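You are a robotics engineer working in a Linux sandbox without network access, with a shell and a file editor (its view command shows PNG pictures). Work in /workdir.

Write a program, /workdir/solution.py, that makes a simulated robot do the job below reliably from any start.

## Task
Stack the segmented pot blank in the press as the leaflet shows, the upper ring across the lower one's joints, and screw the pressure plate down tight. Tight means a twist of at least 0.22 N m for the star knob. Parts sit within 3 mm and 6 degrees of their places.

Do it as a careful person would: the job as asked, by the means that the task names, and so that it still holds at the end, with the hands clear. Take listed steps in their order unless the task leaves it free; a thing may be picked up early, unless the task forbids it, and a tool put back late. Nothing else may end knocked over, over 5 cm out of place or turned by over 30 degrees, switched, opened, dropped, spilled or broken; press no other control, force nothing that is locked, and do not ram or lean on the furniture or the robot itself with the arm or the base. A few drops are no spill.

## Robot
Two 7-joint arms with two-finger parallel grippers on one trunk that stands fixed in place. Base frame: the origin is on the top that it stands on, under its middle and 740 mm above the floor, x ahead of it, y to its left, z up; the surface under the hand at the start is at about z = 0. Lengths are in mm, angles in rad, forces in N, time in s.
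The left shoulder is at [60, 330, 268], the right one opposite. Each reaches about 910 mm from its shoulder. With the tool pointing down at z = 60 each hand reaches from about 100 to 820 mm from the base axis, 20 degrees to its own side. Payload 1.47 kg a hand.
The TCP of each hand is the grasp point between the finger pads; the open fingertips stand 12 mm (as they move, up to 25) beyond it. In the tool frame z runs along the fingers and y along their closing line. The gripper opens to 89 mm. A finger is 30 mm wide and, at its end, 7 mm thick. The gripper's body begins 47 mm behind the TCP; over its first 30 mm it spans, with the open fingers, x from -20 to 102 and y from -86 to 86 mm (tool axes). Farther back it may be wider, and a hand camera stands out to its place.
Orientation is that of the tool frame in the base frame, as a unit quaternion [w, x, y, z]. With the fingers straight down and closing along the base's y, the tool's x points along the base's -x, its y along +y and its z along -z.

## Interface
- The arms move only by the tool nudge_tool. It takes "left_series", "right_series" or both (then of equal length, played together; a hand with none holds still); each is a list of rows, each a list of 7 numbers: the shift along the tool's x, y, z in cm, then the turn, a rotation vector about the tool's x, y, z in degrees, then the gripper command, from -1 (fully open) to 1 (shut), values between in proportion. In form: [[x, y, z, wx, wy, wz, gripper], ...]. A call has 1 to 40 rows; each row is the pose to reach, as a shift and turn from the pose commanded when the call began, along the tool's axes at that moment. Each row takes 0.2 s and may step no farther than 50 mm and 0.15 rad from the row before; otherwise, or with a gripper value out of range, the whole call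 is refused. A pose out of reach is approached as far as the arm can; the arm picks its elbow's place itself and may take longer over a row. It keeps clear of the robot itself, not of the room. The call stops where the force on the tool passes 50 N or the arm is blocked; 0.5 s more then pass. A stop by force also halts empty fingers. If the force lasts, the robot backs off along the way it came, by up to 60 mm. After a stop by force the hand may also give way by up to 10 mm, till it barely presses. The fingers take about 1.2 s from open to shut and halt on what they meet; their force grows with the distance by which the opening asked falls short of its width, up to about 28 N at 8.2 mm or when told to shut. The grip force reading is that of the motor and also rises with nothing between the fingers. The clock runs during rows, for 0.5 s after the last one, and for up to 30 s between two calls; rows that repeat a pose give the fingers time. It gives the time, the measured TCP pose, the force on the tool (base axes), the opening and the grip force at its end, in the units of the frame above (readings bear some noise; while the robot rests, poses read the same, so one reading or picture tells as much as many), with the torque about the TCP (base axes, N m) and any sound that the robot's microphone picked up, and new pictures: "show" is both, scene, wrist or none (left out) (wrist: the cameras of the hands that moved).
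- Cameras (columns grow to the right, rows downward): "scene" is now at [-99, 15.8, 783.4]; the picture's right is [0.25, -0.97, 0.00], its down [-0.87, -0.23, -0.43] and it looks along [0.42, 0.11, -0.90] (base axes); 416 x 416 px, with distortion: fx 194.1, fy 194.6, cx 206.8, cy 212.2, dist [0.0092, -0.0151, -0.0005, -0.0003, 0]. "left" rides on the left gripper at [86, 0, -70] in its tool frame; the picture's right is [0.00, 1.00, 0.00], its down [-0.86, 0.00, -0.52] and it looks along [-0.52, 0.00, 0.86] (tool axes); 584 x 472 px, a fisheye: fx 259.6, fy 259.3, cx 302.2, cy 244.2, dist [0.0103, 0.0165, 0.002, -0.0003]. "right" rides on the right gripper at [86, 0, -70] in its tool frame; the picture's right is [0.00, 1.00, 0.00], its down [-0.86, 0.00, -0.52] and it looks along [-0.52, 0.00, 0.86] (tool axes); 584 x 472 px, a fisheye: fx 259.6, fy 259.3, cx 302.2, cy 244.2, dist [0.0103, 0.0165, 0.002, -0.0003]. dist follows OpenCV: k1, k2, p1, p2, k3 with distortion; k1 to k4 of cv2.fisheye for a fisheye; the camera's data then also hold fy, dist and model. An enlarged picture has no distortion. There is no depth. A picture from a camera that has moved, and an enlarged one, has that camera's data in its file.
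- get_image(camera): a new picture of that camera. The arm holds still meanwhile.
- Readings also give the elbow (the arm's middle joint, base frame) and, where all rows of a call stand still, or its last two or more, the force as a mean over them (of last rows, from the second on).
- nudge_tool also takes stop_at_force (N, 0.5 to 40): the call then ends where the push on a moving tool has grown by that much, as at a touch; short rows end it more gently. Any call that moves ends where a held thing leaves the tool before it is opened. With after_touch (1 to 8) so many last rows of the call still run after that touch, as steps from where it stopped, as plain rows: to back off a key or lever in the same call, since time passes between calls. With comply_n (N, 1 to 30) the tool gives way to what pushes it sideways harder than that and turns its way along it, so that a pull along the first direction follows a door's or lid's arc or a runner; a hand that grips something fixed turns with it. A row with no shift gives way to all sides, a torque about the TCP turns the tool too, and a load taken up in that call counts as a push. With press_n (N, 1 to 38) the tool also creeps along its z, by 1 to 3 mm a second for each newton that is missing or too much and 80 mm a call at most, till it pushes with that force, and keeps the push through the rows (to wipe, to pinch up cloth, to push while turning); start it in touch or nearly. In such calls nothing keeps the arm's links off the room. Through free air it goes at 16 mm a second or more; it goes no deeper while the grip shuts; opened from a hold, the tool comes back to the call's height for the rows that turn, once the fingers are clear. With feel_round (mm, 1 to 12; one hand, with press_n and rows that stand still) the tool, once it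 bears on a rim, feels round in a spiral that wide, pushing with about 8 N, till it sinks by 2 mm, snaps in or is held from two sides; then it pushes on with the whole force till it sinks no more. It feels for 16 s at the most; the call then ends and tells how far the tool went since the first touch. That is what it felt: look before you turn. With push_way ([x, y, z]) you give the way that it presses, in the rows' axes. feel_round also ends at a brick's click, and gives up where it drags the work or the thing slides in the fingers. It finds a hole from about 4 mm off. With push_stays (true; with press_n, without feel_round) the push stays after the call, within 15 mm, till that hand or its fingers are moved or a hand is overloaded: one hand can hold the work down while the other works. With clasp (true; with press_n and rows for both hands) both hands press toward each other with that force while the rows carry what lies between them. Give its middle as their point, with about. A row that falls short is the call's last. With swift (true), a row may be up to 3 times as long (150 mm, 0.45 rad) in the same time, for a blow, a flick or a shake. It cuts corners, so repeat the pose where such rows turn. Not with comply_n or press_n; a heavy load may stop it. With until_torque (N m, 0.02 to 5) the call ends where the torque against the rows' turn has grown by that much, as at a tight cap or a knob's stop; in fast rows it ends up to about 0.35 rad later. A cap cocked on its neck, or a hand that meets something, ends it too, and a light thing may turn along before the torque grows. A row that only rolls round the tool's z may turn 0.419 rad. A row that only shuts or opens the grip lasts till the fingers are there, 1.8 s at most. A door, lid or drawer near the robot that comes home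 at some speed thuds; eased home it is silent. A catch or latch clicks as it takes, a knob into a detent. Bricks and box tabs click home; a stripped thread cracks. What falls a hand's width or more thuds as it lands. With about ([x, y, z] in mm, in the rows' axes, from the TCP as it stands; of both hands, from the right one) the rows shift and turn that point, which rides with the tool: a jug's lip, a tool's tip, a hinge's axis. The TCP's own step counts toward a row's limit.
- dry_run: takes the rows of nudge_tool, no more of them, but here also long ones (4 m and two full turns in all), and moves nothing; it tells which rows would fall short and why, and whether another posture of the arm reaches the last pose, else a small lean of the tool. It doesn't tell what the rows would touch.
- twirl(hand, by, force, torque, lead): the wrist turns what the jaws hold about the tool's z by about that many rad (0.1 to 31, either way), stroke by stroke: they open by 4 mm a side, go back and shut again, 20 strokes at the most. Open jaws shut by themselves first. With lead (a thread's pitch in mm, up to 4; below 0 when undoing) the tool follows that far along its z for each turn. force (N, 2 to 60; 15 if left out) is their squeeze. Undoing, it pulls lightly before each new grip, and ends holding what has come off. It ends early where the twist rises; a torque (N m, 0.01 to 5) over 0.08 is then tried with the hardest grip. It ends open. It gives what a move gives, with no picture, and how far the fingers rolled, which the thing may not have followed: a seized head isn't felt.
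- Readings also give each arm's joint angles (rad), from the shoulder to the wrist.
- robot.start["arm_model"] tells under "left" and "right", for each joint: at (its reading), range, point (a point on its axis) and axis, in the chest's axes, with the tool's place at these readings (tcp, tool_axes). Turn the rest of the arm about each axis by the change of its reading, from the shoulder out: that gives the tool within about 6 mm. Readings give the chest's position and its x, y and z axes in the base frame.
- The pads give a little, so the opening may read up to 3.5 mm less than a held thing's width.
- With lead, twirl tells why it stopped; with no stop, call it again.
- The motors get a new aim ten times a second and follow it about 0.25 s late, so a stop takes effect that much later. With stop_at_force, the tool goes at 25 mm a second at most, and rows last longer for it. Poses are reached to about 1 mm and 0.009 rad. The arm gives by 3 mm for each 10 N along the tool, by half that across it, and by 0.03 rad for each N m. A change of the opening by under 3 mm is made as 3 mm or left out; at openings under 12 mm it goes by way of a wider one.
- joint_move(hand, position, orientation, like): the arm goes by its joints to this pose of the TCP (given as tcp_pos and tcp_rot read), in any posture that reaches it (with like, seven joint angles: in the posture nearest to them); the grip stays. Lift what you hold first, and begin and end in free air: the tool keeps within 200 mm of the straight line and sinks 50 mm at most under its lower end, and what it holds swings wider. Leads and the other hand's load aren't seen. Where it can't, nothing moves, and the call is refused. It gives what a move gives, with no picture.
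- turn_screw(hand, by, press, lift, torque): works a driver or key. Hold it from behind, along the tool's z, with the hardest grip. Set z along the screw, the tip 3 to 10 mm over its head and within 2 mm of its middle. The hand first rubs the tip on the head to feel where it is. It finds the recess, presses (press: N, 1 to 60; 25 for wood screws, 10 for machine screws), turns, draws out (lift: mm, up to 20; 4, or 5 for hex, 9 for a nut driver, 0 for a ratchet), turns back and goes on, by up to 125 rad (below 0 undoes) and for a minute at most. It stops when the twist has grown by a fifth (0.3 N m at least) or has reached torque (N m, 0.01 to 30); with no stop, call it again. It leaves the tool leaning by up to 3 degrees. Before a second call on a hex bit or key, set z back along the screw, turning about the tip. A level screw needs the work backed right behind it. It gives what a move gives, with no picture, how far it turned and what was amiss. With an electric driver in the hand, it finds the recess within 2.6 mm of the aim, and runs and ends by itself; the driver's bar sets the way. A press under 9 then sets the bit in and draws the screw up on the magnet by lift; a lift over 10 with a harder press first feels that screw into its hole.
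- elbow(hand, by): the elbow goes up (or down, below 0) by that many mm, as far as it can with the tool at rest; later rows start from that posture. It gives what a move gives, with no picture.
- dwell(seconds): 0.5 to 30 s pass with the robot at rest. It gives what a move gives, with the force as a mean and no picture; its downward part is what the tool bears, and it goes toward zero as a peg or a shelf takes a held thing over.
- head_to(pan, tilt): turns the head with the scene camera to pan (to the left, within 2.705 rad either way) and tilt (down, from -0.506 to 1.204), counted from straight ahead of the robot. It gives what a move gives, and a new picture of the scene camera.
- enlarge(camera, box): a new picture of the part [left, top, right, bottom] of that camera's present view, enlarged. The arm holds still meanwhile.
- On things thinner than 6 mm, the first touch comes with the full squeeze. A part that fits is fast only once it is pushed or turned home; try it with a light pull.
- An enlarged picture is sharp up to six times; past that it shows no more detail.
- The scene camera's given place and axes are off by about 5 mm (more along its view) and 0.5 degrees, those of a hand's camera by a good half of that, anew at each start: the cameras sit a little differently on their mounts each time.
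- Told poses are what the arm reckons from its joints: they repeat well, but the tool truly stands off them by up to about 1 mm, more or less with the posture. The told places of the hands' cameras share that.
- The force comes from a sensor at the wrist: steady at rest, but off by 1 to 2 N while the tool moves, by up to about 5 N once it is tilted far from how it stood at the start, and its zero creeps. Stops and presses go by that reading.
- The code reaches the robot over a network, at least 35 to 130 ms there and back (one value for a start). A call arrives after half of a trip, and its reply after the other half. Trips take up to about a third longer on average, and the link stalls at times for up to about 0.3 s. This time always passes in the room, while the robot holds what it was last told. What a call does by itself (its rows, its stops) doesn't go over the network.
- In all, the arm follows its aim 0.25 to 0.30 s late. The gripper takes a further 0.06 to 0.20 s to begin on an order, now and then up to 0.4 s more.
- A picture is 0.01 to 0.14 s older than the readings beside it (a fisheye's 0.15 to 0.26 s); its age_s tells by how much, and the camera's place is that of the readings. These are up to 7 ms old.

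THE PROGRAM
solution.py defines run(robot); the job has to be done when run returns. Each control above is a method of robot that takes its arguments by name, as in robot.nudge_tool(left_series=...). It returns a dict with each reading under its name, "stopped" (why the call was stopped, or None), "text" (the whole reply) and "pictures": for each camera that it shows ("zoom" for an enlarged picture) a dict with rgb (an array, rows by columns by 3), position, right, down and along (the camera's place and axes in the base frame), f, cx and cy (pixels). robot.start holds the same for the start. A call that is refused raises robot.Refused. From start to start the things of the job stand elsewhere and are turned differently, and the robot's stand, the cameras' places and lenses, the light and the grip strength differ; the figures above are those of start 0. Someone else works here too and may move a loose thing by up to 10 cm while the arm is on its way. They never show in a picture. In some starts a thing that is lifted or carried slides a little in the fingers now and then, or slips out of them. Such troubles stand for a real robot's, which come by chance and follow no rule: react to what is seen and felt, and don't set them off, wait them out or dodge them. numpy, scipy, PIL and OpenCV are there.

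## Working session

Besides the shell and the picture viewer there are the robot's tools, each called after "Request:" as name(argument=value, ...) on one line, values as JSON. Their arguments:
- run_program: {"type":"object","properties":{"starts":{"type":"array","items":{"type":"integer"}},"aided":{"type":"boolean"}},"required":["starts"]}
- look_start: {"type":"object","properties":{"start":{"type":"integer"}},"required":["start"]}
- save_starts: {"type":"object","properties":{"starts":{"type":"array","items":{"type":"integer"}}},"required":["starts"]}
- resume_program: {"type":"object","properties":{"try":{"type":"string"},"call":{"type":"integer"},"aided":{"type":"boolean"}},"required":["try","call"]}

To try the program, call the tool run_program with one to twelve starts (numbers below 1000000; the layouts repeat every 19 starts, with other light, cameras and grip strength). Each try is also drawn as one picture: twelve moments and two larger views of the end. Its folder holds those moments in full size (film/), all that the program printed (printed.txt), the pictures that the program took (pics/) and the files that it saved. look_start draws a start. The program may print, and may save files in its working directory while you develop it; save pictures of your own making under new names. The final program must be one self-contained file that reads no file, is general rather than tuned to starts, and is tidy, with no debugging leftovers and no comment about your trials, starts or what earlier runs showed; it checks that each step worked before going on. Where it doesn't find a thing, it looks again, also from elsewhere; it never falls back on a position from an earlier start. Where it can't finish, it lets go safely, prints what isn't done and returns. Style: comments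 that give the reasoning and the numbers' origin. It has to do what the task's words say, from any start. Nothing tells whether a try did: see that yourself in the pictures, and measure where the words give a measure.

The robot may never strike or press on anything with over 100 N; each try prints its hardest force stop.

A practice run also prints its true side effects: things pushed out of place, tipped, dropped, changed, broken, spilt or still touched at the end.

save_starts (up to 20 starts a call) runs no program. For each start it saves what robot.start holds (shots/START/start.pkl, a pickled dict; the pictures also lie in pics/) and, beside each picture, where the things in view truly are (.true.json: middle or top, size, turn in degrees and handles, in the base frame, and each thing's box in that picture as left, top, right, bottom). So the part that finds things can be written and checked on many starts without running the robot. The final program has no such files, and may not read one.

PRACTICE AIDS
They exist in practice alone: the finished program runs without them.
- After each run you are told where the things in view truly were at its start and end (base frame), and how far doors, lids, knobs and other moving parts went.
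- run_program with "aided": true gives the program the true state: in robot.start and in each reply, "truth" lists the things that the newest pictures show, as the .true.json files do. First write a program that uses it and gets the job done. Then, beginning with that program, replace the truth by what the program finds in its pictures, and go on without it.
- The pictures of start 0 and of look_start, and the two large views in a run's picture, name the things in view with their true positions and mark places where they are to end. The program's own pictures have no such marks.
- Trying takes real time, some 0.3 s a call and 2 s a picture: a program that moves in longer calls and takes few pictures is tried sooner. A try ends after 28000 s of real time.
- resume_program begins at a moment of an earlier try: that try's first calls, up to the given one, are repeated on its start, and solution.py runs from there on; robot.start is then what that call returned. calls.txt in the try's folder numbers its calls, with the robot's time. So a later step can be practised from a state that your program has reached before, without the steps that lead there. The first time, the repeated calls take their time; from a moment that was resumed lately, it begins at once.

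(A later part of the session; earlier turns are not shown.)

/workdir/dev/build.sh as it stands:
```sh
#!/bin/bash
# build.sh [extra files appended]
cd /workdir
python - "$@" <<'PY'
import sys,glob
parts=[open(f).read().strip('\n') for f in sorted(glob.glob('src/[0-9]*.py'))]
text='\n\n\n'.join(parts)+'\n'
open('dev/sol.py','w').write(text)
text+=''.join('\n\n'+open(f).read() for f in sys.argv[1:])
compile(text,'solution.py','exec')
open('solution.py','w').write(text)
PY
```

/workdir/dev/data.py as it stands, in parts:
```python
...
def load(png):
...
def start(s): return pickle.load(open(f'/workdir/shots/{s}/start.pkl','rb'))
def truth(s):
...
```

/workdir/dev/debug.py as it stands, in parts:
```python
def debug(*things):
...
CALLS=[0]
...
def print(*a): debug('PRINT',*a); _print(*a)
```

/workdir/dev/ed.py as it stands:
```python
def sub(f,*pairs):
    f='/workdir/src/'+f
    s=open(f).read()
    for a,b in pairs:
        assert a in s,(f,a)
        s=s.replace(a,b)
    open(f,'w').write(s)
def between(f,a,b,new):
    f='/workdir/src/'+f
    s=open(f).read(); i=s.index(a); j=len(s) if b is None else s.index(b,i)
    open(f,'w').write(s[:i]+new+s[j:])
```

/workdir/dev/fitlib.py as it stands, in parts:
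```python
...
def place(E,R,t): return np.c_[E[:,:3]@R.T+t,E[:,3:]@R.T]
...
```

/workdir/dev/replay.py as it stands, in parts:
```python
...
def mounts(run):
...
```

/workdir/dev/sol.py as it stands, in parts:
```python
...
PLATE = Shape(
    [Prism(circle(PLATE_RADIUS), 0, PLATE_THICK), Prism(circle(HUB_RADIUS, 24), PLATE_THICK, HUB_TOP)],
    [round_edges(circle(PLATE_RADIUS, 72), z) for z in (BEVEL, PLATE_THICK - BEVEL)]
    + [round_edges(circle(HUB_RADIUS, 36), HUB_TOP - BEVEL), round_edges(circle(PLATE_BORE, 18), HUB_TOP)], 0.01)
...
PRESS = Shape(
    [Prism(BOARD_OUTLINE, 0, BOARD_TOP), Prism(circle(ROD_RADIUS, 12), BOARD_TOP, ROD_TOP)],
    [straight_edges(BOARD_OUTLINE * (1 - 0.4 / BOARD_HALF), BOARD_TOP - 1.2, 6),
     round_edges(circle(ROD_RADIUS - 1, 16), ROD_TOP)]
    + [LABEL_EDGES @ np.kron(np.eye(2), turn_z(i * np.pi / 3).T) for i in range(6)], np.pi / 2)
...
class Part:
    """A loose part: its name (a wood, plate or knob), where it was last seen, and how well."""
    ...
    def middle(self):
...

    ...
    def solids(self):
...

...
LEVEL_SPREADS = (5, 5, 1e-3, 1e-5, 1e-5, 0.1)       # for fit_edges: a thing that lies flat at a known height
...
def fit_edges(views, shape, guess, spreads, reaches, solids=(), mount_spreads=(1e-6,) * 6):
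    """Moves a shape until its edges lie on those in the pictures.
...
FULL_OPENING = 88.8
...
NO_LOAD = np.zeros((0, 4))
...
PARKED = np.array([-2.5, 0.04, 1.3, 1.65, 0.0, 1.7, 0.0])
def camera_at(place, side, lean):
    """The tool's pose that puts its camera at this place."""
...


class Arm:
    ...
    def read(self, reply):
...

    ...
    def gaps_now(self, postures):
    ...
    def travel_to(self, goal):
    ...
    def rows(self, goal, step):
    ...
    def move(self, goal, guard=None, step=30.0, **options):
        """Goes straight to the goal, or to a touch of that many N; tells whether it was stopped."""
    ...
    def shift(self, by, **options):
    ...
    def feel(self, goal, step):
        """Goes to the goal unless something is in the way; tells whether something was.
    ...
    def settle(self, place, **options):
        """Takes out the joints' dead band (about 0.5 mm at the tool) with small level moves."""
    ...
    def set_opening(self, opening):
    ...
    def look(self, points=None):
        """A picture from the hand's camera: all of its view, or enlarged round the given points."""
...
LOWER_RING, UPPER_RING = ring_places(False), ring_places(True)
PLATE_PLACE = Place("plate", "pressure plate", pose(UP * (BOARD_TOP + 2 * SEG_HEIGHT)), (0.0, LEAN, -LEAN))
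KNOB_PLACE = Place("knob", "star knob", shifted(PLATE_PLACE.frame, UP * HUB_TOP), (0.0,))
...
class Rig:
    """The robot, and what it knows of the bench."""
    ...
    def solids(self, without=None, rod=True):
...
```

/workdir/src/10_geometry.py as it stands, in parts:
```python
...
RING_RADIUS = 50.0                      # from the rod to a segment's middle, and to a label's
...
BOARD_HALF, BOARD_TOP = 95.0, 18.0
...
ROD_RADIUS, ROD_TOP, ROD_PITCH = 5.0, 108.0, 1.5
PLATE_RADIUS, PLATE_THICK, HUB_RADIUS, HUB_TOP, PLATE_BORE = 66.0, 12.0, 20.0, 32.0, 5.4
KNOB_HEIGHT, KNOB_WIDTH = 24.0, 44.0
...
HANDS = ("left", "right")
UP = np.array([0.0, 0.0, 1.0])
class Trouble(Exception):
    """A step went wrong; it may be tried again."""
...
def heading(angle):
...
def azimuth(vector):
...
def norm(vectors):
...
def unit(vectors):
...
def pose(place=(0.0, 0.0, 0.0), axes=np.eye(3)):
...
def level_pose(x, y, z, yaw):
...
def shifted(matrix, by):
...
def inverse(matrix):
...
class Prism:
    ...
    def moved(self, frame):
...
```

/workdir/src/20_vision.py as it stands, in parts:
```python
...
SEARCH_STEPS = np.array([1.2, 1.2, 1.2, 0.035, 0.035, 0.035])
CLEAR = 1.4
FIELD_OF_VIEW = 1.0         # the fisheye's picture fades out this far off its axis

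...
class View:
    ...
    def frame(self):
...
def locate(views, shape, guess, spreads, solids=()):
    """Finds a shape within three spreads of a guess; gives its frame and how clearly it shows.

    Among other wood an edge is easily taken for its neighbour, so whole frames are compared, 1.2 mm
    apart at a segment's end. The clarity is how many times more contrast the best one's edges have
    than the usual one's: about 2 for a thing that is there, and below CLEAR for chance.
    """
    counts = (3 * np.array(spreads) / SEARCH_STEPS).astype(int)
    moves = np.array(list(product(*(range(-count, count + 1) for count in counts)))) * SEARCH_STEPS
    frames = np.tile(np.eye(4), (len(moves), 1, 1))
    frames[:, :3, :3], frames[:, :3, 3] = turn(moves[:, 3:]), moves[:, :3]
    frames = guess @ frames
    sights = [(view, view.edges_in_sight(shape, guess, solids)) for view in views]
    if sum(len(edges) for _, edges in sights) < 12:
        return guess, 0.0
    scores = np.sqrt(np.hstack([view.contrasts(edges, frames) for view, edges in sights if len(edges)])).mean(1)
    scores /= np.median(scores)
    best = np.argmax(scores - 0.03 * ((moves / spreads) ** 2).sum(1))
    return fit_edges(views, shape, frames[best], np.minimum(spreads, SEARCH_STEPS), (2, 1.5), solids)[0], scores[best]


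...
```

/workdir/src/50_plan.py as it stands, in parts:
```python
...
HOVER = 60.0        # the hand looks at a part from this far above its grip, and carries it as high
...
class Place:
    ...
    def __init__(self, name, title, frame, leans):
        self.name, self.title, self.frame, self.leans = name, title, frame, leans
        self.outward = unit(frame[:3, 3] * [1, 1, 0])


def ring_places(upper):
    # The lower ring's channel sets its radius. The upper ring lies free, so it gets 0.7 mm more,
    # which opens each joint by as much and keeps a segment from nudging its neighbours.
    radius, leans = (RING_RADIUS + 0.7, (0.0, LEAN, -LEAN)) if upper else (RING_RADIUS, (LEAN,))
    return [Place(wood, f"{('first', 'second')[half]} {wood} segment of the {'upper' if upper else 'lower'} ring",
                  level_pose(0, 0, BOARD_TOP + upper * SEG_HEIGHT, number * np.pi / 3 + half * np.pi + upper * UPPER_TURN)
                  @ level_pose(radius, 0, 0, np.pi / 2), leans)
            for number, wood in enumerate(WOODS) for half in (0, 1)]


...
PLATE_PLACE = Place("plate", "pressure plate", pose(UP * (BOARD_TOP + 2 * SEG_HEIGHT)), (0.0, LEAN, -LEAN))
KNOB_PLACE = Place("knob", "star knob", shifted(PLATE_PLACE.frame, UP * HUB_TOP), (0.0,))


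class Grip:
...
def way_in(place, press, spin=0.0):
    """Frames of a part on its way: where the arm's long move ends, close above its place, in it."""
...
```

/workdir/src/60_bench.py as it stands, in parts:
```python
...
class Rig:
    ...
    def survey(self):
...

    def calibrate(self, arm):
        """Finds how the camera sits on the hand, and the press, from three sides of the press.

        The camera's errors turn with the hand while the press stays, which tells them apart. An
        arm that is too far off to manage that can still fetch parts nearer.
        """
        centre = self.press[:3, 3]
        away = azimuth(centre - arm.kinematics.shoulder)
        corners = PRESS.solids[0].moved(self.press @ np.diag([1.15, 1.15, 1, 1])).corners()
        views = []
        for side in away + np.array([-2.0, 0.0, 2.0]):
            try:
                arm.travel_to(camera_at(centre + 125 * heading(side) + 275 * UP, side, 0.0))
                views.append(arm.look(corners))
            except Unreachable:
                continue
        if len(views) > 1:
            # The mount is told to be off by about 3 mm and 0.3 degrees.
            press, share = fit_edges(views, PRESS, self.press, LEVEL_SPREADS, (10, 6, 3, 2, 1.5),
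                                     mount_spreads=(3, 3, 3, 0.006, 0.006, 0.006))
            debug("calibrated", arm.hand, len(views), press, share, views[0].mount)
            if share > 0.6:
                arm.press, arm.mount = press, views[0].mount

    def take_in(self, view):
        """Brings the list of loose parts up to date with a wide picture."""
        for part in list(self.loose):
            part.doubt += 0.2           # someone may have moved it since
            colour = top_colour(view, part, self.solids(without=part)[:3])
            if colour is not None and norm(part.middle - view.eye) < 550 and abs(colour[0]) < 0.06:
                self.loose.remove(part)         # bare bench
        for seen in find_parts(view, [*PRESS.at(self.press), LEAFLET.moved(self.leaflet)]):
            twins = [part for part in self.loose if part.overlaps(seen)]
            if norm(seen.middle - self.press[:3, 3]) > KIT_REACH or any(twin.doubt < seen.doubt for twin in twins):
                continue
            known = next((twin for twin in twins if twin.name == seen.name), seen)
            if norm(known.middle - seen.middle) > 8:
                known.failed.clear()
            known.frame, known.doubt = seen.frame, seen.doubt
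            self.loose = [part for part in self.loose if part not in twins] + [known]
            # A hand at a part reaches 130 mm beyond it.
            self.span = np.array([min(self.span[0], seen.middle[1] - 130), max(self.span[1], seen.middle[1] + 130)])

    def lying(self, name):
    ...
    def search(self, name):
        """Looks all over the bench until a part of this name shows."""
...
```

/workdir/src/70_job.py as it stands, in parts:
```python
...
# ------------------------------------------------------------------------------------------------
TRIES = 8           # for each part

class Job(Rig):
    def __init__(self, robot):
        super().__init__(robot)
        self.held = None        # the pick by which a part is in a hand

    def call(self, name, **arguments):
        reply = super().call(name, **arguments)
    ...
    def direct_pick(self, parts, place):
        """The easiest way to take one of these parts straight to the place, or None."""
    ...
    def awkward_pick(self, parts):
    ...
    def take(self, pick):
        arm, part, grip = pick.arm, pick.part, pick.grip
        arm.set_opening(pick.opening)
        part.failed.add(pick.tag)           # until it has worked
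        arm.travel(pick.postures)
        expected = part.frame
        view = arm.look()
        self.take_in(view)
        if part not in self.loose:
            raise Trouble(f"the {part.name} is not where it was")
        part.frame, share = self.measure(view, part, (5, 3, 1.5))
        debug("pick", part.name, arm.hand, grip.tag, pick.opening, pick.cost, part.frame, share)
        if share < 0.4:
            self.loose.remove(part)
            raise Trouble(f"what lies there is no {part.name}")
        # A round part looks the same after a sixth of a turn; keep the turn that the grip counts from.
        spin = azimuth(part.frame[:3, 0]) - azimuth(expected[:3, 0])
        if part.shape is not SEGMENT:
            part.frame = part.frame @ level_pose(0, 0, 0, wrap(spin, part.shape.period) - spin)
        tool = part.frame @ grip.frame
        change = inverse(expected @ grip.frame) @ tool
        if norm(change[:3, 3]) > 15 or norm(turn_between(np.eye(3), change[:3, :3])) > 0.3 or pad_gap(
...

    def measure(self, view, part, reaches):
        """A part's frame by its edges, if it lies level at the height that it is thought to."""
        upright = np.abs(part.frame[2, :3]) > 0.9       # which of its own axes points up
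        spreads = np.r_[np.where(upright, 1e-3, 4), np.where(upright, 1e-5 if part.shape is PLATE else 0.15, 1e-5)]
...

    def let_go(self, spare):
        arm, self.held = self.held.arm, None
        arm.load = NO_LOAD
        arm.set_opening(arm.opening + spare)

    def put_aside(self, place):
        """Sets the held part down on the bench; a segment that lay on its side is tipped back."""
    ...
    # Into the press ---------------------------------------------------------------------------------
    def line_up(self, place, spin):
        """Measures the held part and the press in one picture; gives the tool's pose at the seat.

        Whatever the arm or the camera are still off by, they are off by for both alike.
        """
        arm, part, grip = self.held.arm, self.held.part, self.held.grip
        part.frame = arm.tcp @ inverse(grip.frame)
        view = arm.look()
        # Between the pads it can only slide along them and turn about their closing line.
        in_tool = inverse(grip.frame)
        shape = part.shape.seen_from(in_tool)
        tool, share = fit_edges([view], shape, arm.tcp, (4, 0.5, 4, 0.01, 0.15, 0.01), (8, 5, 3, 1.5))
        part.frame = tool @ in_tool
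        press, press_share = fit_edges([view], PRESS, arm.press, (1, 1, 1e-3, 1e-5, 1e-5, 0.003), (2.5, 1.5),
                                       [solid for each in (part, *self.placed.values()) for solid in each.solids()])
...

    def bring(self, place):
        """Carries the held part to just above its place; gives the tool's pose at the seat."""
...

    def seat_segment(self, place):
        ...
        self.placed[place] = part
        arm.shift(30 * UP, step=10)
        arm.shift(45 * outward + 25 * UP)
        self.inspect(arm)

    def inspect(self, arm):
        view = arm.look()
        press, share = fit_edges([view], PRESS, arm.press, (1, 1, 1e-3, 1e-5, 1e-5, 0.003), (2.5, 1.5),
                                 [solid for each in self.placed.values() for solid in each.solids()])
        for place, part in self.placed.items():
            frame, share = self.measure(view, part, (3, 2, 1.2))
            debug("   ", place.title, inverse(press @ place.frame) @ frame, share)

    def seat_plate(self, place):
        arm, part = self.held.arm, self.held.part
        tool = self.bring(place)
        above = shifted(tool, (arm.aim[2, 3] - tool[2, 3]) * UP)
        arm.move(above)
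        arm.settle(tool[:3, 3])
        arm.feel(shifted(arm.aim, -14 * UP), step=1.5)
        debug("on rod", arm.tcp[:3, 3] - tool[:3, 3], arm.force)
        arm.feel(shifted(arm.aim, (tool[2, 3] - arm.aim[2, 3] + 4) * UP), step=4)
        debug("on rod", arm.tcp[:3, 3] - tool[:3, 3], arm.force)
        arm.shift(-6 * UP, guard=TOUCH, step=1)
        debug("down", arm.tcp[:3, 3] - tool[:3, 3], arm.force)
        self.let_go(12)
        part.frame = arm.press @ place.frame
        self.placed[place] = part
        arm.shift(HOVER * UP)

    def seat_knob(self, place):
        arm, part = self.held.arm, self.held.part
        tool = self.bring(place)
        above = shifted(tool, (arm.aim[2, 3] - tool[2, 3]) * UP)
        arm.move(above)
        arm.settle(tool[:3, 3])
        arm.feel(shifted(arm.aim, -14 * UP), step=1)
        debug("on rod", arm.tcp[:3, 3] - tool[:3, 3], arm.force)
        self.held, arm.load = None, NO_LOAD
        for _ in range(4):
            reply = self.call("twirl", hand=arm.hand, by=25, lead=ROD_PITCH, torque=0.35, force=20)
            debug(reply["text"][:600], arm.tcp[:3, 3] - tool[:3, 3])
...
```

```bash
cd /workdir; python - <<'EOF'
import sys; sys.path.insert(0,'dev')
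from ed import *
sub('20_vision.py',("CLEAR = 1.4\n",""),("about 2 for a thing that is there, and below CLEAR for chance.","about 1.2 by chance, 2 for a thing among other wood, 3 on the bench."))
sub('70_job.py',
("""        part.frame, share = self.measure(view, part, (5, 3, 1.5))
        debug("pick", part.name, arm.hand, grip.tag, pick.opening, pick.cost, part.frame, share)
        if share < 0.4:""","""        part.frame, clarity = self.measure([view], part, 4)
        debug("pick", part.name, arm.hand, grip.tag, pick.opening, pick.cost, part.frame, clarity)
        if clarity < 1.7:"""))
between('70_job.py','    def measure(self','    def let_go','''    def measure(self, views, part, spread):
        """A part's frame and clarity, if it lies level at the height that it is thought to."""
        upright = np.abs(part.frame[2, :3]) > 0.9       # which of its own axes points up
        spreads = np.r_[np.where(upright, 1e-3, spread), np.where(upright & (part.shape is not PLATE), 0.07, 1e-5)]
        return locate(views, part.shape, part.frame, spreads, self.solids(without=part))

''')
between('70_job.py','        part.frame = arm.tcp @ inverse(grip.frame)','        press, press_share','''        view = arm.look()
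        # One picture can't tell a shift along the line of sight, but a part only slides downwards.
        part.frame, clarity = locate([view], part.shape, arm.tcp @ inverse(grip.frame), (0.39, 0.39, 3, 0.01, 0.01, 0.01))
''')
sub('70_job.py',("""inverse(arm.tcp) @ tool, share, "press\"""","""grip.frame @ inverse(arm.tcp) @ part.frame, clarity, "press\""""),
("""        if share < 0.4:
            raise Trouble(f"the {part.name} has shifted""","""        if clarity < 1.35:
            raise Trouble(f"the {part.name} has shifted"""),
("frame, share = self.measure(view, part, (3, 2, 1.2))","frame, share = self.measure([view], part, 2)"))
EOF
cat >> dev/debug.py <<'EOF'
_call2=Rig.call
def _refusing(self,name,**kw):
    try: return _call2(self,name,**kw)
    except self.robot.Refused as e:
        if name=='joint_move':
            a=self.arms[kw['hand']]; path=np.linspace(a.posture,kw['like'],15); g=a.gaps_now(path)[0]
            debug('REFUSED',str(e)[:50],kw['hand'],np.round(a.posture,2).tolist(),np.round(kw['like'],2).tolist(),np.array(kw['position']),'gaps',g[0],g.min(),g[-1])
        else: debug('REFUSED',name,str(e)[:150])
        raise
Rig.call=_refusing
_fill=Job.fill
def _keeping(self,place):
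    import pickle,os
    S=dict(press=self.press,leaflet=self.leaflet,span=self.span,loose=[(p.name,p.frame,p.doubt) for p in self.loose],
           placed={k.title:p.frame for k,p in self.placed.items()},arms={h:(a.press,a.mount,a.aim,a.asked_opening,a.parked) for h,a in self.arms.items()})
    pickle.dump(S,open('state_%04d.pkl'%CALLS[0],'wb')); debug('FILL',place.title)
    return _fill(self,place)
Job.fill=_keeping
EOF
cat > dev/mkresume.py <<'EOF'
"""mkresume.py run time [body file]: writes dev/resume.py and prints the call to resume from."""
import sys,base64,zlib; sys.path.insert(0,'/workdir/dev')
from replay import *
run,t=sys.argv[1],int(sys.argv[2]); s=int(run.split('start')[1].strip('/'))
f='%s/state_%04d.pkl'%(run,t)
if os.path.exists(f): S=pickle.load(open(f,'rb'))
else:
    M=mounts(run); P=M['left'][0]; L=[x for x in truth(s) if x['name']=='leaflet'][0]
    S=dict(press=P,leaflet=level_pose(L['centre'][0]-96.5,L['centre'][1],0,0),span=P[1,3]+np.array([-500.,500]),
      loose=[('knob',level_pose(*x['centre'][:2],0,np.radians(x['yaw'])),3.) for x in truth(s) if 'knob' in x['name']],
      placed={p.title:P@p.frame for p in [*LOWER_RING,*UPPER_RING,PLATE_PLACE]},arms={h:(*M[h],None,52.,False) for h in HANDS})
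st=start(s); S['model']=st['arm_model']; S['pictures']={h:dict(st['pictures'][h],rgb=np.zeros((472,584,0))) for h in HANDS}
blob=base64.b64encode(zlib.compress(pickle.dumps(S))).decode()
body=open(sys.argv[3]).read() if len(sys.argv)>3 else '    job.work()\n'
open('/workdir/dev/resume.py','w').write('''
def run(robot):
    import pickle,base64,zlib
    S=pickle.loads(zlib.decompress(base64.b64decode("%s")))
    class Proxy:
        def __getattr__(self,k): return getattr(robot,k)
    proxy=Proxy(); proxy.start=dict(robot.start,arm_model=S['model'],pictures=S['pictures'])
    job=Job(proxy); job.press,job.leaflet,job.span=S['press'],S['leaflet'],S['span']
    job.loose=[Part(*x) for x in S['loose']]
    job.placed={p:Part(p.name,S['placed'][p.title]) for p in [*LOWER_RING,*UPPER_RING,PLATE_PLACE,KNOB_PLACE] if p.title in S['placed']}
    for h,a in job.arms.items():
        a.press,a.mount,aim,a.asked_opening,a.parked=S['arms'][h]
        if aim is not None: a.aim=aim
        else: a.asked_opening=a.opening; a.parked=np.abs(a.posture-PARKED).max()<0.3
'''%blob+body)
print([l.strip() for l in open(run+'/calls.txt') if t-2<=float(l.split()[1])<t+2])
EOF
dev/build.sh dev/debug.py
awk '$2>838 && $2<853' runs/013_start4/calls.txt | tr '\n' ';'; awk '$2>622 && $2<645' runs/013_start1/calls.txt | tr '\n' ';'
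echo '    job.fill(KNOB_PLACE)' > /tmp/body.py; python dev/mkresume.py runs/013_start4 843 /tmp/body.py; dev/build.sh dev/debug.py dev/resume.py
```

```text
607 839.8 s nudge_tool;608 841.0 s nudge_tool;609 842.0 s nudge_tool;610 843.7 s nudge_tool;611 846.4 s joint_move;612 849.1 s joint_move;613 852.4 s joint_move;477 622.1 s nudge_tool;478 624.7 s nudge_tool;479 625.9 s nudge_tool;480 626.9 s nudge_tool;481 628.6 s nudge_tool;482 631.1 s joint_move;483 633.6 s joint_move;484 636.1 s joint_move;485 637.4 s joint_move;486 640.0 s joint_move;487 641.1 s joint_move;488 642.9 s joint_move;489 644.2 s joint_move;['608 841.0 s nudge_tool', '609 842.0 s nudge_tool', '610 843.7 s nudge_tool']
```

Request:
resume_program(try="013_start4", call=609)

```text
start 4: the program ran to its end; ended at 1060 s after 31 calls; force stops 0; side effects: none; picture: runs/014_start4/film.png
truly, at the start (base frame, mm): walnut segment middle [522.0, 453.0, 11.0], turned -128.0 degrees; walnut segment middle [200.0, -13.0, 11.0], turned 22.0 degrees; maple segment middle [121.0, 417.0, 11.0], turned 158.0 degrees; maple segment middle [174.0, -135.0, 11.0], turned 75.0 degrees; padauk segment middle [151.0, 87.0, 11.0], turned 21.0 degrees; padauk segment middle [367.0, 302.0, 11.0], turned -100.0 degrees; walnut segment middle [276.0, -217.0, 11.0], turned -16.0 degrees; walnut segment middle [449.0, -169.0, 11.0], turned -146.0 degrees; maple segment middle [280.0, 408.0, 11.0], turned 153.0 degrees; maple segment middle [388.0, -82.0, 11.0], turned -28.0 degrees; padauk segment middle [484.0, 201.0, 11.0], turned -80.0 degrees; padauk segment middle [200.0, 191.0, 11.0], turned 74.0 degrees; pressure plate middle [340.0, -369.0, 16.0], turned -72.0 degrees; star knob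 middle [400.0, 460.0, 12.0], turned -157.0 degrees; leaflet middle [625.0, 74.0, 133.0], turned -88.0 degrees
truly, at the end (base frame, mm): walnut segment middle [400.0, 90.0, 29.0], turned 90.0 degrees; walnut segment middle [305.0, 63.0, 51.0], turned -60.0 degrees; maple segment middle [350.0, 148.0, 51.0], turned 164.0 degrees; padauk segment middle [394.0, 64.0, 51.0], turned 60.0 degrees; padauk segment middle [375.0, 47.0, 29.0], turned 30.0 degrees; walnut segment middle [300.0, 90.0, 29.0], turned -90.0 degrees; walnut segment middle [395.0, 115.0, 51.0], turned 117.0 degrees; maple segment middle [350.0, 39.0, 51.0], turned 0.0 degrees; maple segment middle [325.0, 47.0, 29.0], turned -30.0 degrees; padauk segment middle [308.0, 119.0, 51.0], turned -120.0 degrees; pressure plate middle [350.0, 91.0, 78.0], turned -135.0 degrees; star knob middle [350.0, 90.0, 106.0], turned -29.0 degrees; leaflet middle [625.0, 74.0, 133.0], turned -88.0 degrees
```

```bash
cd /workdir; cut -c1-800 runs/014_start4/debug.txt; cat runs/014_start4/printed.txt | cut -c1-300
```

```text
0 FILL star knob
853 pick knob left <5.24 0.00 0.00 None> 61.00 0.50 (398.4 460.2 -0.0 | 0.0 0.0 21.5) 2.91
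864 gripped 43.60 [0.6 -0.3 -0.0] [0.0 0.5 0.3]
871 line up star knob slid (0.2 0.1 -0.2 | -0.1 0.2 0.0) 2.05 press (-0.7 -0.1 0.0 | -0.0 -0.0 -0.1) 0.90
876 STOP nudge_tool stopped in row 14 (left hand): F 14 <[350.2 89.8 136.9] [0.2 0.4 -0.1]>
878 STOP nudge_tool stopped in row 2 (left hand): F 2 <[350.2 89.8 136.9] [0.3 0.3 0.0]>
878 on rod [-0.0 -0.6 8.8] [0.3 0.3 0.0]
944 t: 944.6
left_tcp_pos: [349.7, 90.6, 134.2]
left_tcp_rot: [-0.003, 0.174, 0.985, -0.005]
left_ft_force: [-0.1, 1.0, -0.1]
left_mean force: [-0.06, 1.0, -0.18]
left_wrist_torque: [-0.1, -0.02, 0.01]
left_gripper_width: 64.9
left_finger_force: 0.1
left_joint angles: [0.698, -0.173, -0.012, 2.52, 0.012, 0.794, -2.815]
left_elbow: [60.9, 329.9, 565.8]
right_tcp_pos: [210.8, -726.6, 349.0]
right_tcp_rot: [-0.079, 0.822, -0.558, -0.079]
right_ft_force: [0.0, -0.2, 0.0]
right_mean force: [-0.04, -0.18, 0.07]
right_wrist_torque: [0.03, -0.01, 0.02]
right_gripper_width: 51.9
right_finger_force: 0.2
rig [-0.5 0.2 6.1]
1009 t: 1009.2
left_tcp_pos: [349.7, 89.7, 131.4]
left_tcp_rot: [-0.003, 0.09, 0.996, 0.001]
left_ft_force: [0.0, 0.7, -0.2]
left_mean force: [-0.11, 0.79, -0.08]
left_wrist_torque: [-0.07, 0.0, 0.01]
left_gripper_width: 64.9
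left_finger_force: 0.1
left_joint angles: [0.614, -0.162, 0.079, 2.515, 0.021, 0.794, -2.644]
left_elbow: [60.9, 324.1, 566.1]
right_tcp_pos: [210.8, -726.6, 349.0]
right_tcp_rot: [-0.079, 0.822, -0.558, -0.079]
right_ft_force: [-0.2, -0.1, -0.1]
right_mean force: [-0.25, -0.12, -0.03]
right_wrist_torque: [0.02, -0.05, 0.02]
right_gripper_width: 51.9
right_finger_force: 0.0
ri [-0.5 -0.7 3.3]
1045 STOP twirl the twist at the wrist rose to the torque asked for 0 <[350.1 90.2 130.9] [0.2 1.0 -0.2]>
1045 t: 1045.1
left_tcp_pos: [350.1, 90.2, 130.9]
left_tcp_rot: [-0.001, 0.972, -0.235, -0.005]
left_ft_force: [0.2, 1.0, -0.2]
left_mean force: [0.16, 1.0, -0.18]
left_wrist_torque: [-0.13, 0.02, 0.03]
left_gripper_width: 64.9
left_finger_force: 0.0
left_joint angles: [0.36, -0.168, 0.33, 2.515, 0.08, 0.798, 0.154]
left_elbow: [54.0, 313.9, 565.0]
right_tcp_pos: [210.8, -726.5, 349.0]
right_tcp_rot: [-0.079, 0.822, -0.558, -0.079]
right_ft_force: [-0.2, -0.1, -0.1]
right_mean force: [-0.16, -0.03, -0.05]
right_wrist_torque: [0.01, -0.04, 0.02]
right_gripper_width: 51.9
right_finger_force: 0.0
righ [-0.1 -0.2 2.8]
1057 STOP twirl the twist at the wrist rose to the torque asked for 0 <[350.3 90.1 130.9] [0.0 0.7 0.2]>
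1057 t: 1057.5
left_tcp_pos: [350.3, 90.1, 130.9]
left_tcp_rot: [0.0, 0.969, -0.247, -0.005]
left_ft_force: [0.0, 0.7, 0.2]
left_mean force: [0.05, 0.8, 0.19]
left_wrist_torque: [-0.08, -0.01, 0.01]
left_gripper_width: 64.9
left_finger_force: 0.0
left_joint angles: [0.361, -0.168, 0.326, 2.513, 0.08, 0.796, 0.129]
left_elbow: [54.0, 313.9, 565.0]
right_tcp_pos: [210.9, -726.5, 349.0]
right_tcp_rot: [-0.079, 0.822, -0.558, -0.079]
right_ft_force: [-0.1, -0.1, -0.2]
right_mean force: [-0.1, -0.05, -0.04]
right_wrist_torque: [0.02, -0.03, 0.02]
right_gripper_width: 51.9
right_finger_force: 0.1
right_j [0.1 -0.3 2.8]
```

View /workdir/runs/014_start4/film.png

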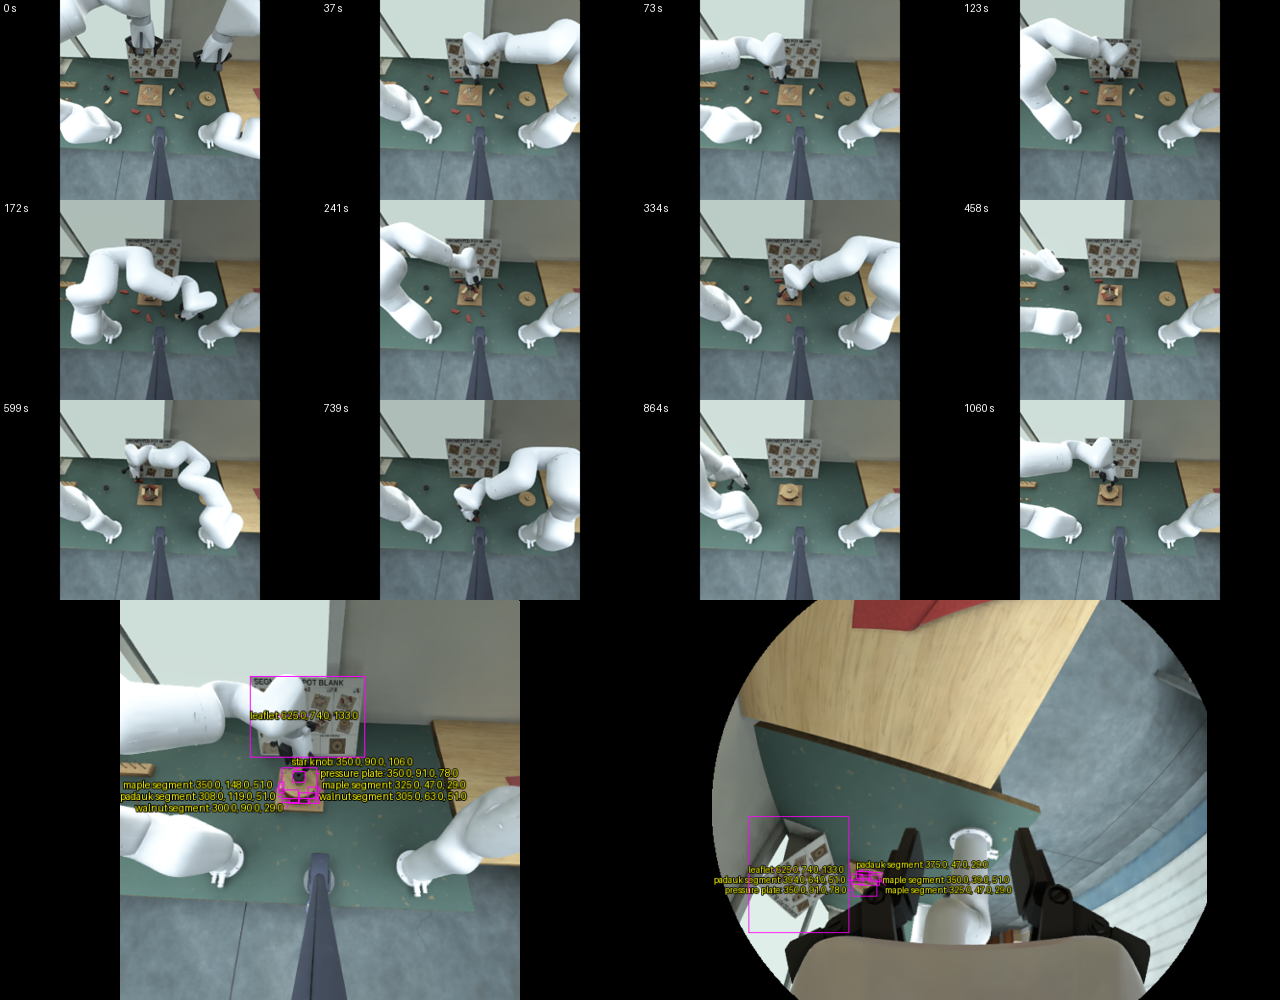

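```bash
cd /workdir
python - <<'EOF'
import sys; sys.path.insert(0,'dev')
from ed import *
# --- bench: shared views of the press
between('60_bench.py','    def calibrate(self','    def take_in','''    def press_views(self, arm):
        """Enlarged pictures of the press from three sides, as far as the arm gets there."""
        centre = self.press[:3, 3]
        corners = PRESS.solids[0].moved(self.press @ np.diag([1.15, 1.15, 1, 1])).corners()
        views = []
        for side in azimuth(centre - arm.kinematics.shoulder) + np.array([-2.0, 0.0, 2.0]):
            try:
                arm.travel_to(camera_at(centre + 125 * heading(side) + 275 * UP, side, 0.0))
                views.append(arm.look(corners))
            except Unreachable:
                continue
        return views

    def calibrate(self, arm):
        """Finds how the camera sits on the hand, and the press, from several sides of the press.

        The camera's errors turn with the hand while the press stays, which tells them apart. An
        arm that is too far off to manage that can still fetch parts nearer.
        """
        views = self.press_views(arm)
        if len(views) > 1:
            # The mount is told to be off by about 3 mm and 0.3 degrees.
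            press, share = fit_edges(views, PRESS, self.press, LEVEL_SPREADS, (10, 6, 3, 2, 1.5),
                                     mount_spreads=(3, 3, 3, 0.006, 0.006, 0.006))
            debug("calibrated", arm.hand, len(views), press, share, views[0].mount)
            if share > 0.6:
                arm.press, arm.mount = press, views[0].mount

    def press_in(self, arm, views, held=()):
        """The press as these pictures show it. What the arm or the camera are off by in this very
        posture, they are off by for the press and the parts alike."""
        press, share = fit_edges(views, PRESS, arm.press, (1, 1, 1e-3, 1e-5, 1e-5, 0.003), (2.5, 1.5),
                                 [solid for part in (*held, *self.placed.values()) for solid in part.solids()])
        debug("    press", inverse(arm.press) @ press, share)
        return press if share > 0.5 else arm.press

    def measure(self, views, part, spread):
        """A part's frame and clarity, if it lies level at the height that it is thought to."""
        upright = np.abs(part.frame[2, :3]) > 0.9       # which of its own axes points up
        spreads = np.r_[np.where(upright, 1e-3, spread), np.where(upright & (part.shape is not PLATE), 0.07, 1e-5)]
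        return locate(views, part.shape, part.frame, spreads, self.solids(without=part))

''')
between('70_job.py','    def measure(self','    def let_go','')
between('70_job.py','    def line_up(self','    def bring','''    def line_up(self, place, spin):
        """Measures the held part and the press in one picture; gives the tool's pose at the seat."""
        arm, part, grip = self.held.arm, self.held.part, self.held.grip
        view = arm.look()
        # One picture can't tell a shift along the line of sight, but a part only slides downwards.
        part.frame, clarity = locate([view], part.shape, arm.tcp @ inverse(grip.frame), (0.39, 0.39, 3, 0.01, 0.01, 0.01))
        debug("line up", place.title, "slid", grip.frame @ inverse(arm.tcp) @ part.frame, clarity)
        if clarity < 1.35:
            raise Trouble(f"the {part.name} has shifted too far in the fingers")
        grip.frame = inverse(part.frame) @ arm.tcp
        return way_in(place, self.press_in(arm, [view], [part]), spin)[2] @ grip.frame

''')
between('70_job.py','''        arm.shift(30 * UP, step=10)
        arm.shift(45 * outward''',None,'''        arm.shift(30 * UP, step=10)
        arm.shift(45 * outward + 25 * UP)
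        view = arm.look()
        frame, clarity = self.measure([view], part, 1.5)
        miss = place.miss(self.press_in(arm, [view]), frame)
        debug("placed", inverse(arm.press @ place.frame) @ frame, clarity, miss)
        # A finished ring gets a closer look in any case, before it is covered.
        self.in_doubt |= clarity < 1.4 or miss > 0.7 or all(each in self.placed for each in place.ring)

    def review(self):
        """Measures the uncovered segments from three sides; those out of place count as loose again."""
        for arm in sorted(self.arms.values(), key=lambda arm: arm.parked):
            views = [] if arm.press is None else self.press_views(arm)
            if len(views) > 1:
                break
        else:
            raise Trouble("the stack cannot be seen")
        press = self.press_in(arm, views)
        ring = UPPER_RING if any(place in self.placed for place in UPPER_RING) else LOWER_RING
        for place in [place for place in ring if place in self.placed and PLATE_PLACE not in self.placed]:
            part = self.placed[place]
            part.frame, clarity = self.measure(views, part, 4)
            debug("review", place.title, inverse(press @ place.frame) @ part.frame, clarity)
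            if clarity < 1.4 or place.miss(press, part.frame) > 0.8:
                print(f"The {place.title} is out of place.")
                del self.placed[place]
                if clarity >= 1.4:
                    self.loose.append(part)
        self.in_doubt = False

    def onto_rod(self, place):
        """Lowers the held plate or knob over the rod's tip; gives the tool's pose at the seat."""
        arm = self.held.arm
        tool = self.bring(place)
        arm.move(shifted(tool, (arm.aim[2, 3] - tool[2, 3]) * UP))
        arm.settle(tool[:3, 3])
        # The tool's height at which the part's underside is level with the rod's top.
        on_tip = tool[2, 3] + ROD_TOP - place.frame[2, 3]
        arm.feel(shifted(arm.aim, (on_tip - 4 - arm.aim[2, 3]) * UP), step=1.5)
        debug("on rod", arm.tcp[:3, 3] - tool[:3, 3], arm.tcp[2, 3] - on_tip, arm.force)
        if arm.tcp[2, 3] > on_tip - 2.5:
            reply = self.call("nudge_tool", show="none", press_n=6, feel_round=4,
                              **{arm.hand + "_series": arm.rows(arm.aim, 1)})
            arm.aim = pose(arm.tcp[:3, 3], arm.aim[:3, :3])
            debug("felt round", reply["stopped"], reply["text"].splitlines()[-3:], arm.tcp[:3, 3] - tool[:3, 3])
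        if arm.tcp[2, 3] > on_tip - 2.5:
            raise Trouble(f"the {place.title} does not go on the rod")
        return tool

    def seat_plate(self, place):
        arm, part = self.held.arm, self.held.part
        tool = self.onto_rod(place)
        for height, step in ((4, 4), (-3, 1)):
            arm.feel(shifted(arm.aim, (tool[2, 3] + height - arm.aim[2, 3]) * UP), step=step)
        debug("down", arm.tcp[:3, 3] - tool[:3, 3], arm.force)
        if arm.tcp[2, 3] > tool[2, 3] + 3:
            raise Trouble("the plate does not go down on the ring")
        self.let_go(12)
        part.frame = arm.press @ place.frame
        self.placed[place] = part
        arm.shift(HOVER * UP)

    def seat_knob(self, place):
        arm, part = self.held.arm, self.held.part
        tool = self.onto_rod(place)
        arm.feel(shifted(arm.aim, -6 * UP), step=1)
        debug("thread", arm.tcp[:3, 3] - tool[:3, 3], arm.force)
        self.held, arm.load = None, NO_LOAD         # the rod holds it from here on
        for _ in range(8):
            reply = self.call("twirl", hand=arm.hand, by=25, lead=ROD_PITCH, torque=KNOB_TORQUE, force=20)
            debug("twirl", reply["text"].splitlines()[-3:], arm.tcp[:3, 3] - tool[:3, 3], [k for k in reply if "left" not in k and "right" not in k])
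            if reply["stopped"]:
                break
        arm.aim = arm.tcp.copy()
        arm.set_opening(KNOB_WIDTH + 21)
        arm.shift(HOVER * UP)
        part.frame = arm.press @ place.frame
        self.placed[place] = part

    # The whole job ----------------------------------------------------------------------------------
    def recover(self, place, trouble):
        """Gets the hands clear and empty."""
        for arm in self.arms.values():
            if arm.tcp[2, 3] < 150:
                arm.shift(min(150 - arm.tcp[2, 3], 75) * UP)
        if self.held:
            self.put_aside(place)
        elif isinstance(trouble, Slipped):
            arm = trouble.pick.arm
            arm.set_opening(FULL_OPENING)
            self.take_in(arm.look())

    def fill(self, place):
        """Takes a part to its place, or at least to a spot from which it can be taken there."""
        if not self.lying(place.name):
            self.search(place.name)
        parts = self.lying(place.name)
        parts = [part for part in parts if part.frame[2, 3] > BOARD_TOP - 1] or parts      # clear the press first
        pick = self.direct_pick(parts, place)
        if pick:
            self.take(pick)
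            return {"plate": self.seat_plate, "knob": self.seat_knob}.get(place.name, self.seat_segment)(place)
        pick = self.awkward_pick(parts)
        if not pick:
            for part in parts:
                part.failed.clear()
            raise Trouble(f"no {place.name} can be taken")
        self.take(pick)
        self.put_aside(place)

    def to_do(self):
        return [place for place in PLACES if place not in self.placed]

    def work(self):
        """Fills the places in the leaflet's order, and tries again where something goes wrong."""
        trouble, spent = None, dict.fromkeys(PLACES, 0.0)
        while self.to_do():
            place = self.to_do()[0]
            try:
                if trouble:
                    self.recover(place, trouble)
                    trouble = None
                if self.in_doubt:
                    self.review()
                else:
                    spent[place] += 0.5
                    self.fill(place)
            except Trouble as caught:
                print(f"At the {place.title}: {caught}.")
                trouble = caught
                spent[place] += 0.0 if isinstance(caught, Unreachable) else 0.5
                low = [arm for arm in self.arms.values() if norm((arm.tcp - self.press)[:2, 3]) < 130]
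                self.in_doubt |= bool(low) and not isinstance(caught, Unreachable)
            if spent[place] > TRIES:
                raise Trouble(f"the {place.title} has had its {TRIES} tries")

    def withdraw(self):
        """Sets down what a hand still holds, and takes the hands clear."""
        for step in (lambda: self.recover(None, None), *(arm.park for arm in self.arms.values())):
            try:
                step()
            except (Trouble, self.robot.Refused) as trouble:
                print(f"While withdrawing: {trouble}.")


def run(robot):
    job = Job(robot)
    try:
        job.survey()
        debug([(part.name, part.middle.round()) for part in job.loose])
        job.work()
    except (Trouble, robot.Refused) as trouble:
        print(f"Giving up: {trouble}.")
    job.withdraw()
    missing = [place.title for place in job.to_do()]
    print("Not done: " + ", ".join(missing) + "." if missing else "The blank is stacked and the knob is tight.")
''')
sub('70_job.py',("TRIES = 8           # for each part","TRIES = 10          # for each part\nKNOB_TORQUE = 0.33  # N m: half as much again as the 0.22 that count as tight"),
("        self.held = None        # the pick by which a part is in a hand\n","        self.held = None        # the pick by which a part is in a hand\n        self.in_doubt = False   # whether the stack has to be looked over before going on\n"))
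sub('50_plan.py',("""        self.outward = unit(frame[:3, 3] * [1, 1, 0])
""",'''        self.outward = unit(frame[:3, 3] * [1, 1, 0])

    @property
    def ring(self):
        return LOWER_RING if self in LOWER_RING else UPPER_RING

    def miss(self, press, frame):
        """How far a segment at this frame is off, as a share of the 3 mm and 6 degrees allowed."""
        off = inverse(press @ self.frame) @ frame
        return max(norm(off[:2, 3] - [0, norm(self.frame[:2, 3]) - RING_RADIUS]) / 3,
                   abs(azimuth(off[:3, 0])) / np.radians(6))
'''),
("""UP * HUB_TOP), (0.0,))
""","""UP * HUB_TOP), (0.0,))
PLACES = [*LOWER_RING, *UPPER_RING, PLATE_PLACE, KNOB_PLACE]
"""))
EOF
python dev/mkresume.py runs/013_start1 628; dev/build.sh dev/debug.py dev/resume.py
```

```text
['480 626.9 s nudge_tool', '481 628.6 s nudge_tool']
```

Request:
resume_program(try="013_start1", call=480)

```text
start 1: the program ran to its end; ended at 871 s after 93 calls; force stops 0; side effects: none; picture: runs/015_start1/film.png
truly, at the start (base frame, mm): walnut segment middle [467.0, 184.0, 11.0], turned 23.0 degrees; walnut segment middle [364.0, -112.0, 11.0], turned 70.0 degrees; maple segment middle [386.0, 495.0, 11.0], turned 80.0 degrees; maple segment middle [103.0, -137.0, 11.0], turned 112.0 degrees; padauk segment middle [442.0, -202.0, 11.0], turned 48.0 degrees; padauk segment middle [349.0, 382.0, 11.0], turned 55.0 degrees; walnut segment middle [291.0, -137.0, 11.0], turned -106.0 degrees; walnut segment middle [208.0, -90.0, 11.0], turned 37.0 degrees; maple segment middle [197.0, 251.0, 11.0], turned -16.0 degrees; maple segment middle [285.0, -249.0, 11.0], turned 141.0 degrees; padauk segment middle [350.0, 189.0, 11.0], turned -86.0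 degrees; padauk segment middle [196.0, 26.0, 11.0], turned -147.0 degrees; pressure plate middle [410.0, -415.0, 16.0], turned 76.0 degrees; star knob middle [183.0, 350.0, 12.0], turned -66.0 degrees; leaflet middle [620.0, 52.0, 133.0], turned -90.0 degrees
truly, at the end (base frame, mm): walnut segment middle [394.0, 66.0, 51.0], turned 120.0 degrees; walnut segment middle [400.0, 40.0, 29.0], turned 90.0 degrees; padauk segment middle [376.0, -3.0, 29.0], turned -150.0 degrees; walnut segment middle [300.0, 41.0, 29.0], turned -90.0 degrees; walnut segment middle [306.0, 13.0, 51.0], turned -60.0 degrees; maple segment middle [349.0, -11.0, 51.0], turned 0.0 degrees; maple segment middle [325.0, -3.0, 29.0], turned -30.0 degrees; padauk segment middle [393.0, 14.0, 51.0], turned -120.0 degrees; padauk segment middle [305.0, 64.0, 51.0], turned -120.0 degrees; pressure plate middle [350.0, 40.0, 78.0], turned 68.0 degrees; star knob middle [350.0, 40.0, 106.0], turned 148.0 degrees; leaflet middle [620.0, 52.0, 133.0], turned -90.0 degrees
At the star knob: the left arm may not go there: it found no way there; nothing moved.
At the star knob: the left arm may not go there: it found no way there; nothing moved.
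At the star knob: the left arm may not go there: it found no way there; nothing moved.
At the star knob: the left arm may not go there: it found no way there; nothing moved.
At the star knob: the left arm may not go there: it found no way there; nothing moved.
At the star knob: the left arm may not go there: it found no way there; nothing moved.
At the star knob: the left arm may not go there: it found no way there; nothing moved.
At the star knob: the left arm may not go there: it found no way there; nothing moved.
At the star knob: the left arm may not go there: it found no way there; nothing moved.
At the star knob: the left arm may not go there: it found no way there; nothing moved.
```

```bash
cd /workdir; grep -c REFUSED runs/015_start1/debug.txt; grep REFUSED runs/015_start1/debug.txt | sed 's/it found no way there; nothing moved//' | awk 'NR<=8 || NR%5==0' | cut -c1-220; grep -v -E 'REFUSED|FILL|may not go' runs/015_start1/debug.txt | sed -E 's/<left_[^>]*>//' | cut -c1-700
```

```text
43
636 REFUSED  left <-0.92 -0.31 0.33 2.22 1.22 0.54 -1.22> <0.58 -0.54 -0.49 2.92 2.78 -0.75 -2.82> [183.0 350.0 93.9] gaps 181.69 33.78 33.78
638 REFUSED  left <0.49 -0.59 -0.57 2.44 1.95 -0.47 -2.11> <0.58 -0.54 -0.49 2.92 2.78 -0.75 -2.82> [183.0 350.0 93.9] gaps 166.09 33.78 33.78
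640 REFUSED  left <0.65 -0.65 -0.64 2.27 2.07 -0.66 -2.30> <0.58 -0.54 -0.49 2.92 2.78 -0.75 -2.82> [183.0 350.0 93.9] gaps 172.52 33.78 33.78
641 REFUSED  left <0.75 -0.69 -0.55 2.34 2.49 -1.03 -2.63> <0.58 -0.54 -0.49 2.92 2.78 -0.75 -2.82> [183.0 350.0 93.9] gaps 134.71 33.78 33.78
651 REFUSED  left <0.49 -0.53 -0.43 2.91 2.82 -0.74 -1.85> <0.64 -0.34 -0.21 2.62 1.41 0.11 -0.92> [495.3 176.5 231.1] gaps 27.70 27.70 136.42
653 REFUSED  left <0.51 -0.50 -0.28 2.78 1.85 -0.28 -1.12> <0.50 -0.46 -0.13 2.64 0.91 0.20 -0.44> [495.3 176.5 281.1] gaps 113.61 113.61 131.86
653 REFUSED  left <0.51 -0.50 -0.28 2.78 1.85 -0.28 -1.12> <0.54 -0.45 -0.09 2.41 0.59 0.58 -0.22> [468.6 89.4 348.2] gaps 113.61 113.61 163.60
653 REFUSED  left <0.51 -0.50 -0.28 2.78 1.85 -0.28 -1.12> <0.54 -0.45 -0.09 2.41 0.59 0.58 -0.22> [468.6 89.4 348.2] gaps 113.61 113.61 163.60
653 REFUSED  left <0.51 -0.50 -0.28 2.78 1.85 -0.28 -1.12> <-0.06 -0.25 0.00 2.56 -0.00 0.83 0.55> [420.0 349.9 143.9] gaps 113.61 113.61 142.01
653 REFUSED  left <0.51 -0.50 -0.28 2.78 1.85 -0.28 -1.12> <0.09 -0.44 -0.33 2.65 0.48 -0.22 -0.50> [526.7 502.3 351.0] gaps 113.61 113.61 133.24
653 REFUSED  left <0.51 -0.50 -0.28 2.78 1.85 -0.28 -1.12> <0.26 -0.23 -0.35 2.74 1.25 0.85 1.37> [411.1 220.6 134.8] gaps 113.61 113.61 120.76
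658 REFUSED  left <0.26 -0.18 0.17 2.57 1.30 -0.33 0.00> <0.10 -0.25 0.01 2.20 0.26 0.64 0.76> [574.1 248.3 340.7] gaps 137.74 137.74 181.83
658 REFUSED  left <0.26 -0.18 0.17 2.57 1.30 -0.33 0.00> <0.10 -0.25 0.01 2.20 0.26 0.64 0.76> [574.1 248.3 340.7] gaps 137.74 137.74 181.83
658 REFUSED  left <0.26 -0.18 0.17 2.57 1.30 -0.33 0.00> <0.10 -0.25 0.01 2.20 0.26 0.64 0.76> [574.1 248.3 340.7] gaps 137.74 137.74 181.83
658 REFUSED  left <0.26 -0.18 0.17 2.57 1.30 -0.33 0.00> <0.09 -0.15 0.16 2.30 -0.01 0.75 0.71> [518.4 217.3 224.8] gaps 137.74 137.74 174.74
644 pick knob left <2.09 0.00 0.00 None> 61.00 7.13 (182.1 350.1 0.0 | -0.0 0.0 54.1) 3.24
650 gripped 43.70 [0.0 -0.0 2.6] [0.0 0.2 0.4]
671 STOP nudge_tool stopped in row 5 (left hand): F 9 <[510.3 350.4 39.9] [0.0 0.1 0.0]>
672 STOP nudge_tool stopped in row 3 (left hand): F 6 <[510.5 349.9 39.9] [-0.4 0.0 0.4]>
672 put aside (510.0 349.9 -0.0 | 0.0 0.0 -71.9) [0.5 0.0 6.0]
681 pick knob left <0.00 0.00 0.00 None> 61.00 0.00 (513.1 353.9 0.0 | -0.0 0.0 47.8) 3.30
688 gripped 43.70 [0.0 0.5 0.2] [0.2 0.3 0.1]
694 line up star knob slid (-0.0 0.1 -0.6 | -0.1 0.2 -0.0) 2.13
694     press (0.5 0.4 0.0 | 0.0 -0.0 -0.0) 0.95
697 on rod [0.1 0.1 10.1] -3.92 [0.1 0.0 -0.1]
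698 STOP nudge_tool stopped in row 3 (left hand): F 6 <[349.9 39.9 137.0] [-0.1 0.1 0.3]>
699 STOP nudge_tool stopped in row 4 (left hand): F 5 <[349.9 39.9 137.0] [-0.1 -0.2 0.5]>
699 thread [-0.0 -0.3 8.5] [-0.1 -0.2 0.5]
766 twirl <head pan, tilt: [0.017, 1.126] fingers rolled: 18.326 strokes: 7> [-0.3 0.2 3.7] <stopped text t chest position chest axes head pan, tilt fingers rolled strokes pictures>
833 twirl <head pan, tilt: [0.017, 1.126] fingers rolled: 15.708 strokes: 6> [-0.5 0.1 0.5] <stopped text t chest position chest axes head pan, tilt fingers rolled strokes pictures>
869 STOP twirl the twist at the wrist rose to the torque asked for 0 <[350.5 40.2 128.1] [-0.3 0.2 0.5]>
869 twirl <fingers rolled: 4.032 strokes: 4 stopped: the twist at the wrist rose to the torque asked for> [0.6 -0.0 -0.4] <stopped text t chest position chest axes head pan, tilt fingers rolled strokes pictures>
```

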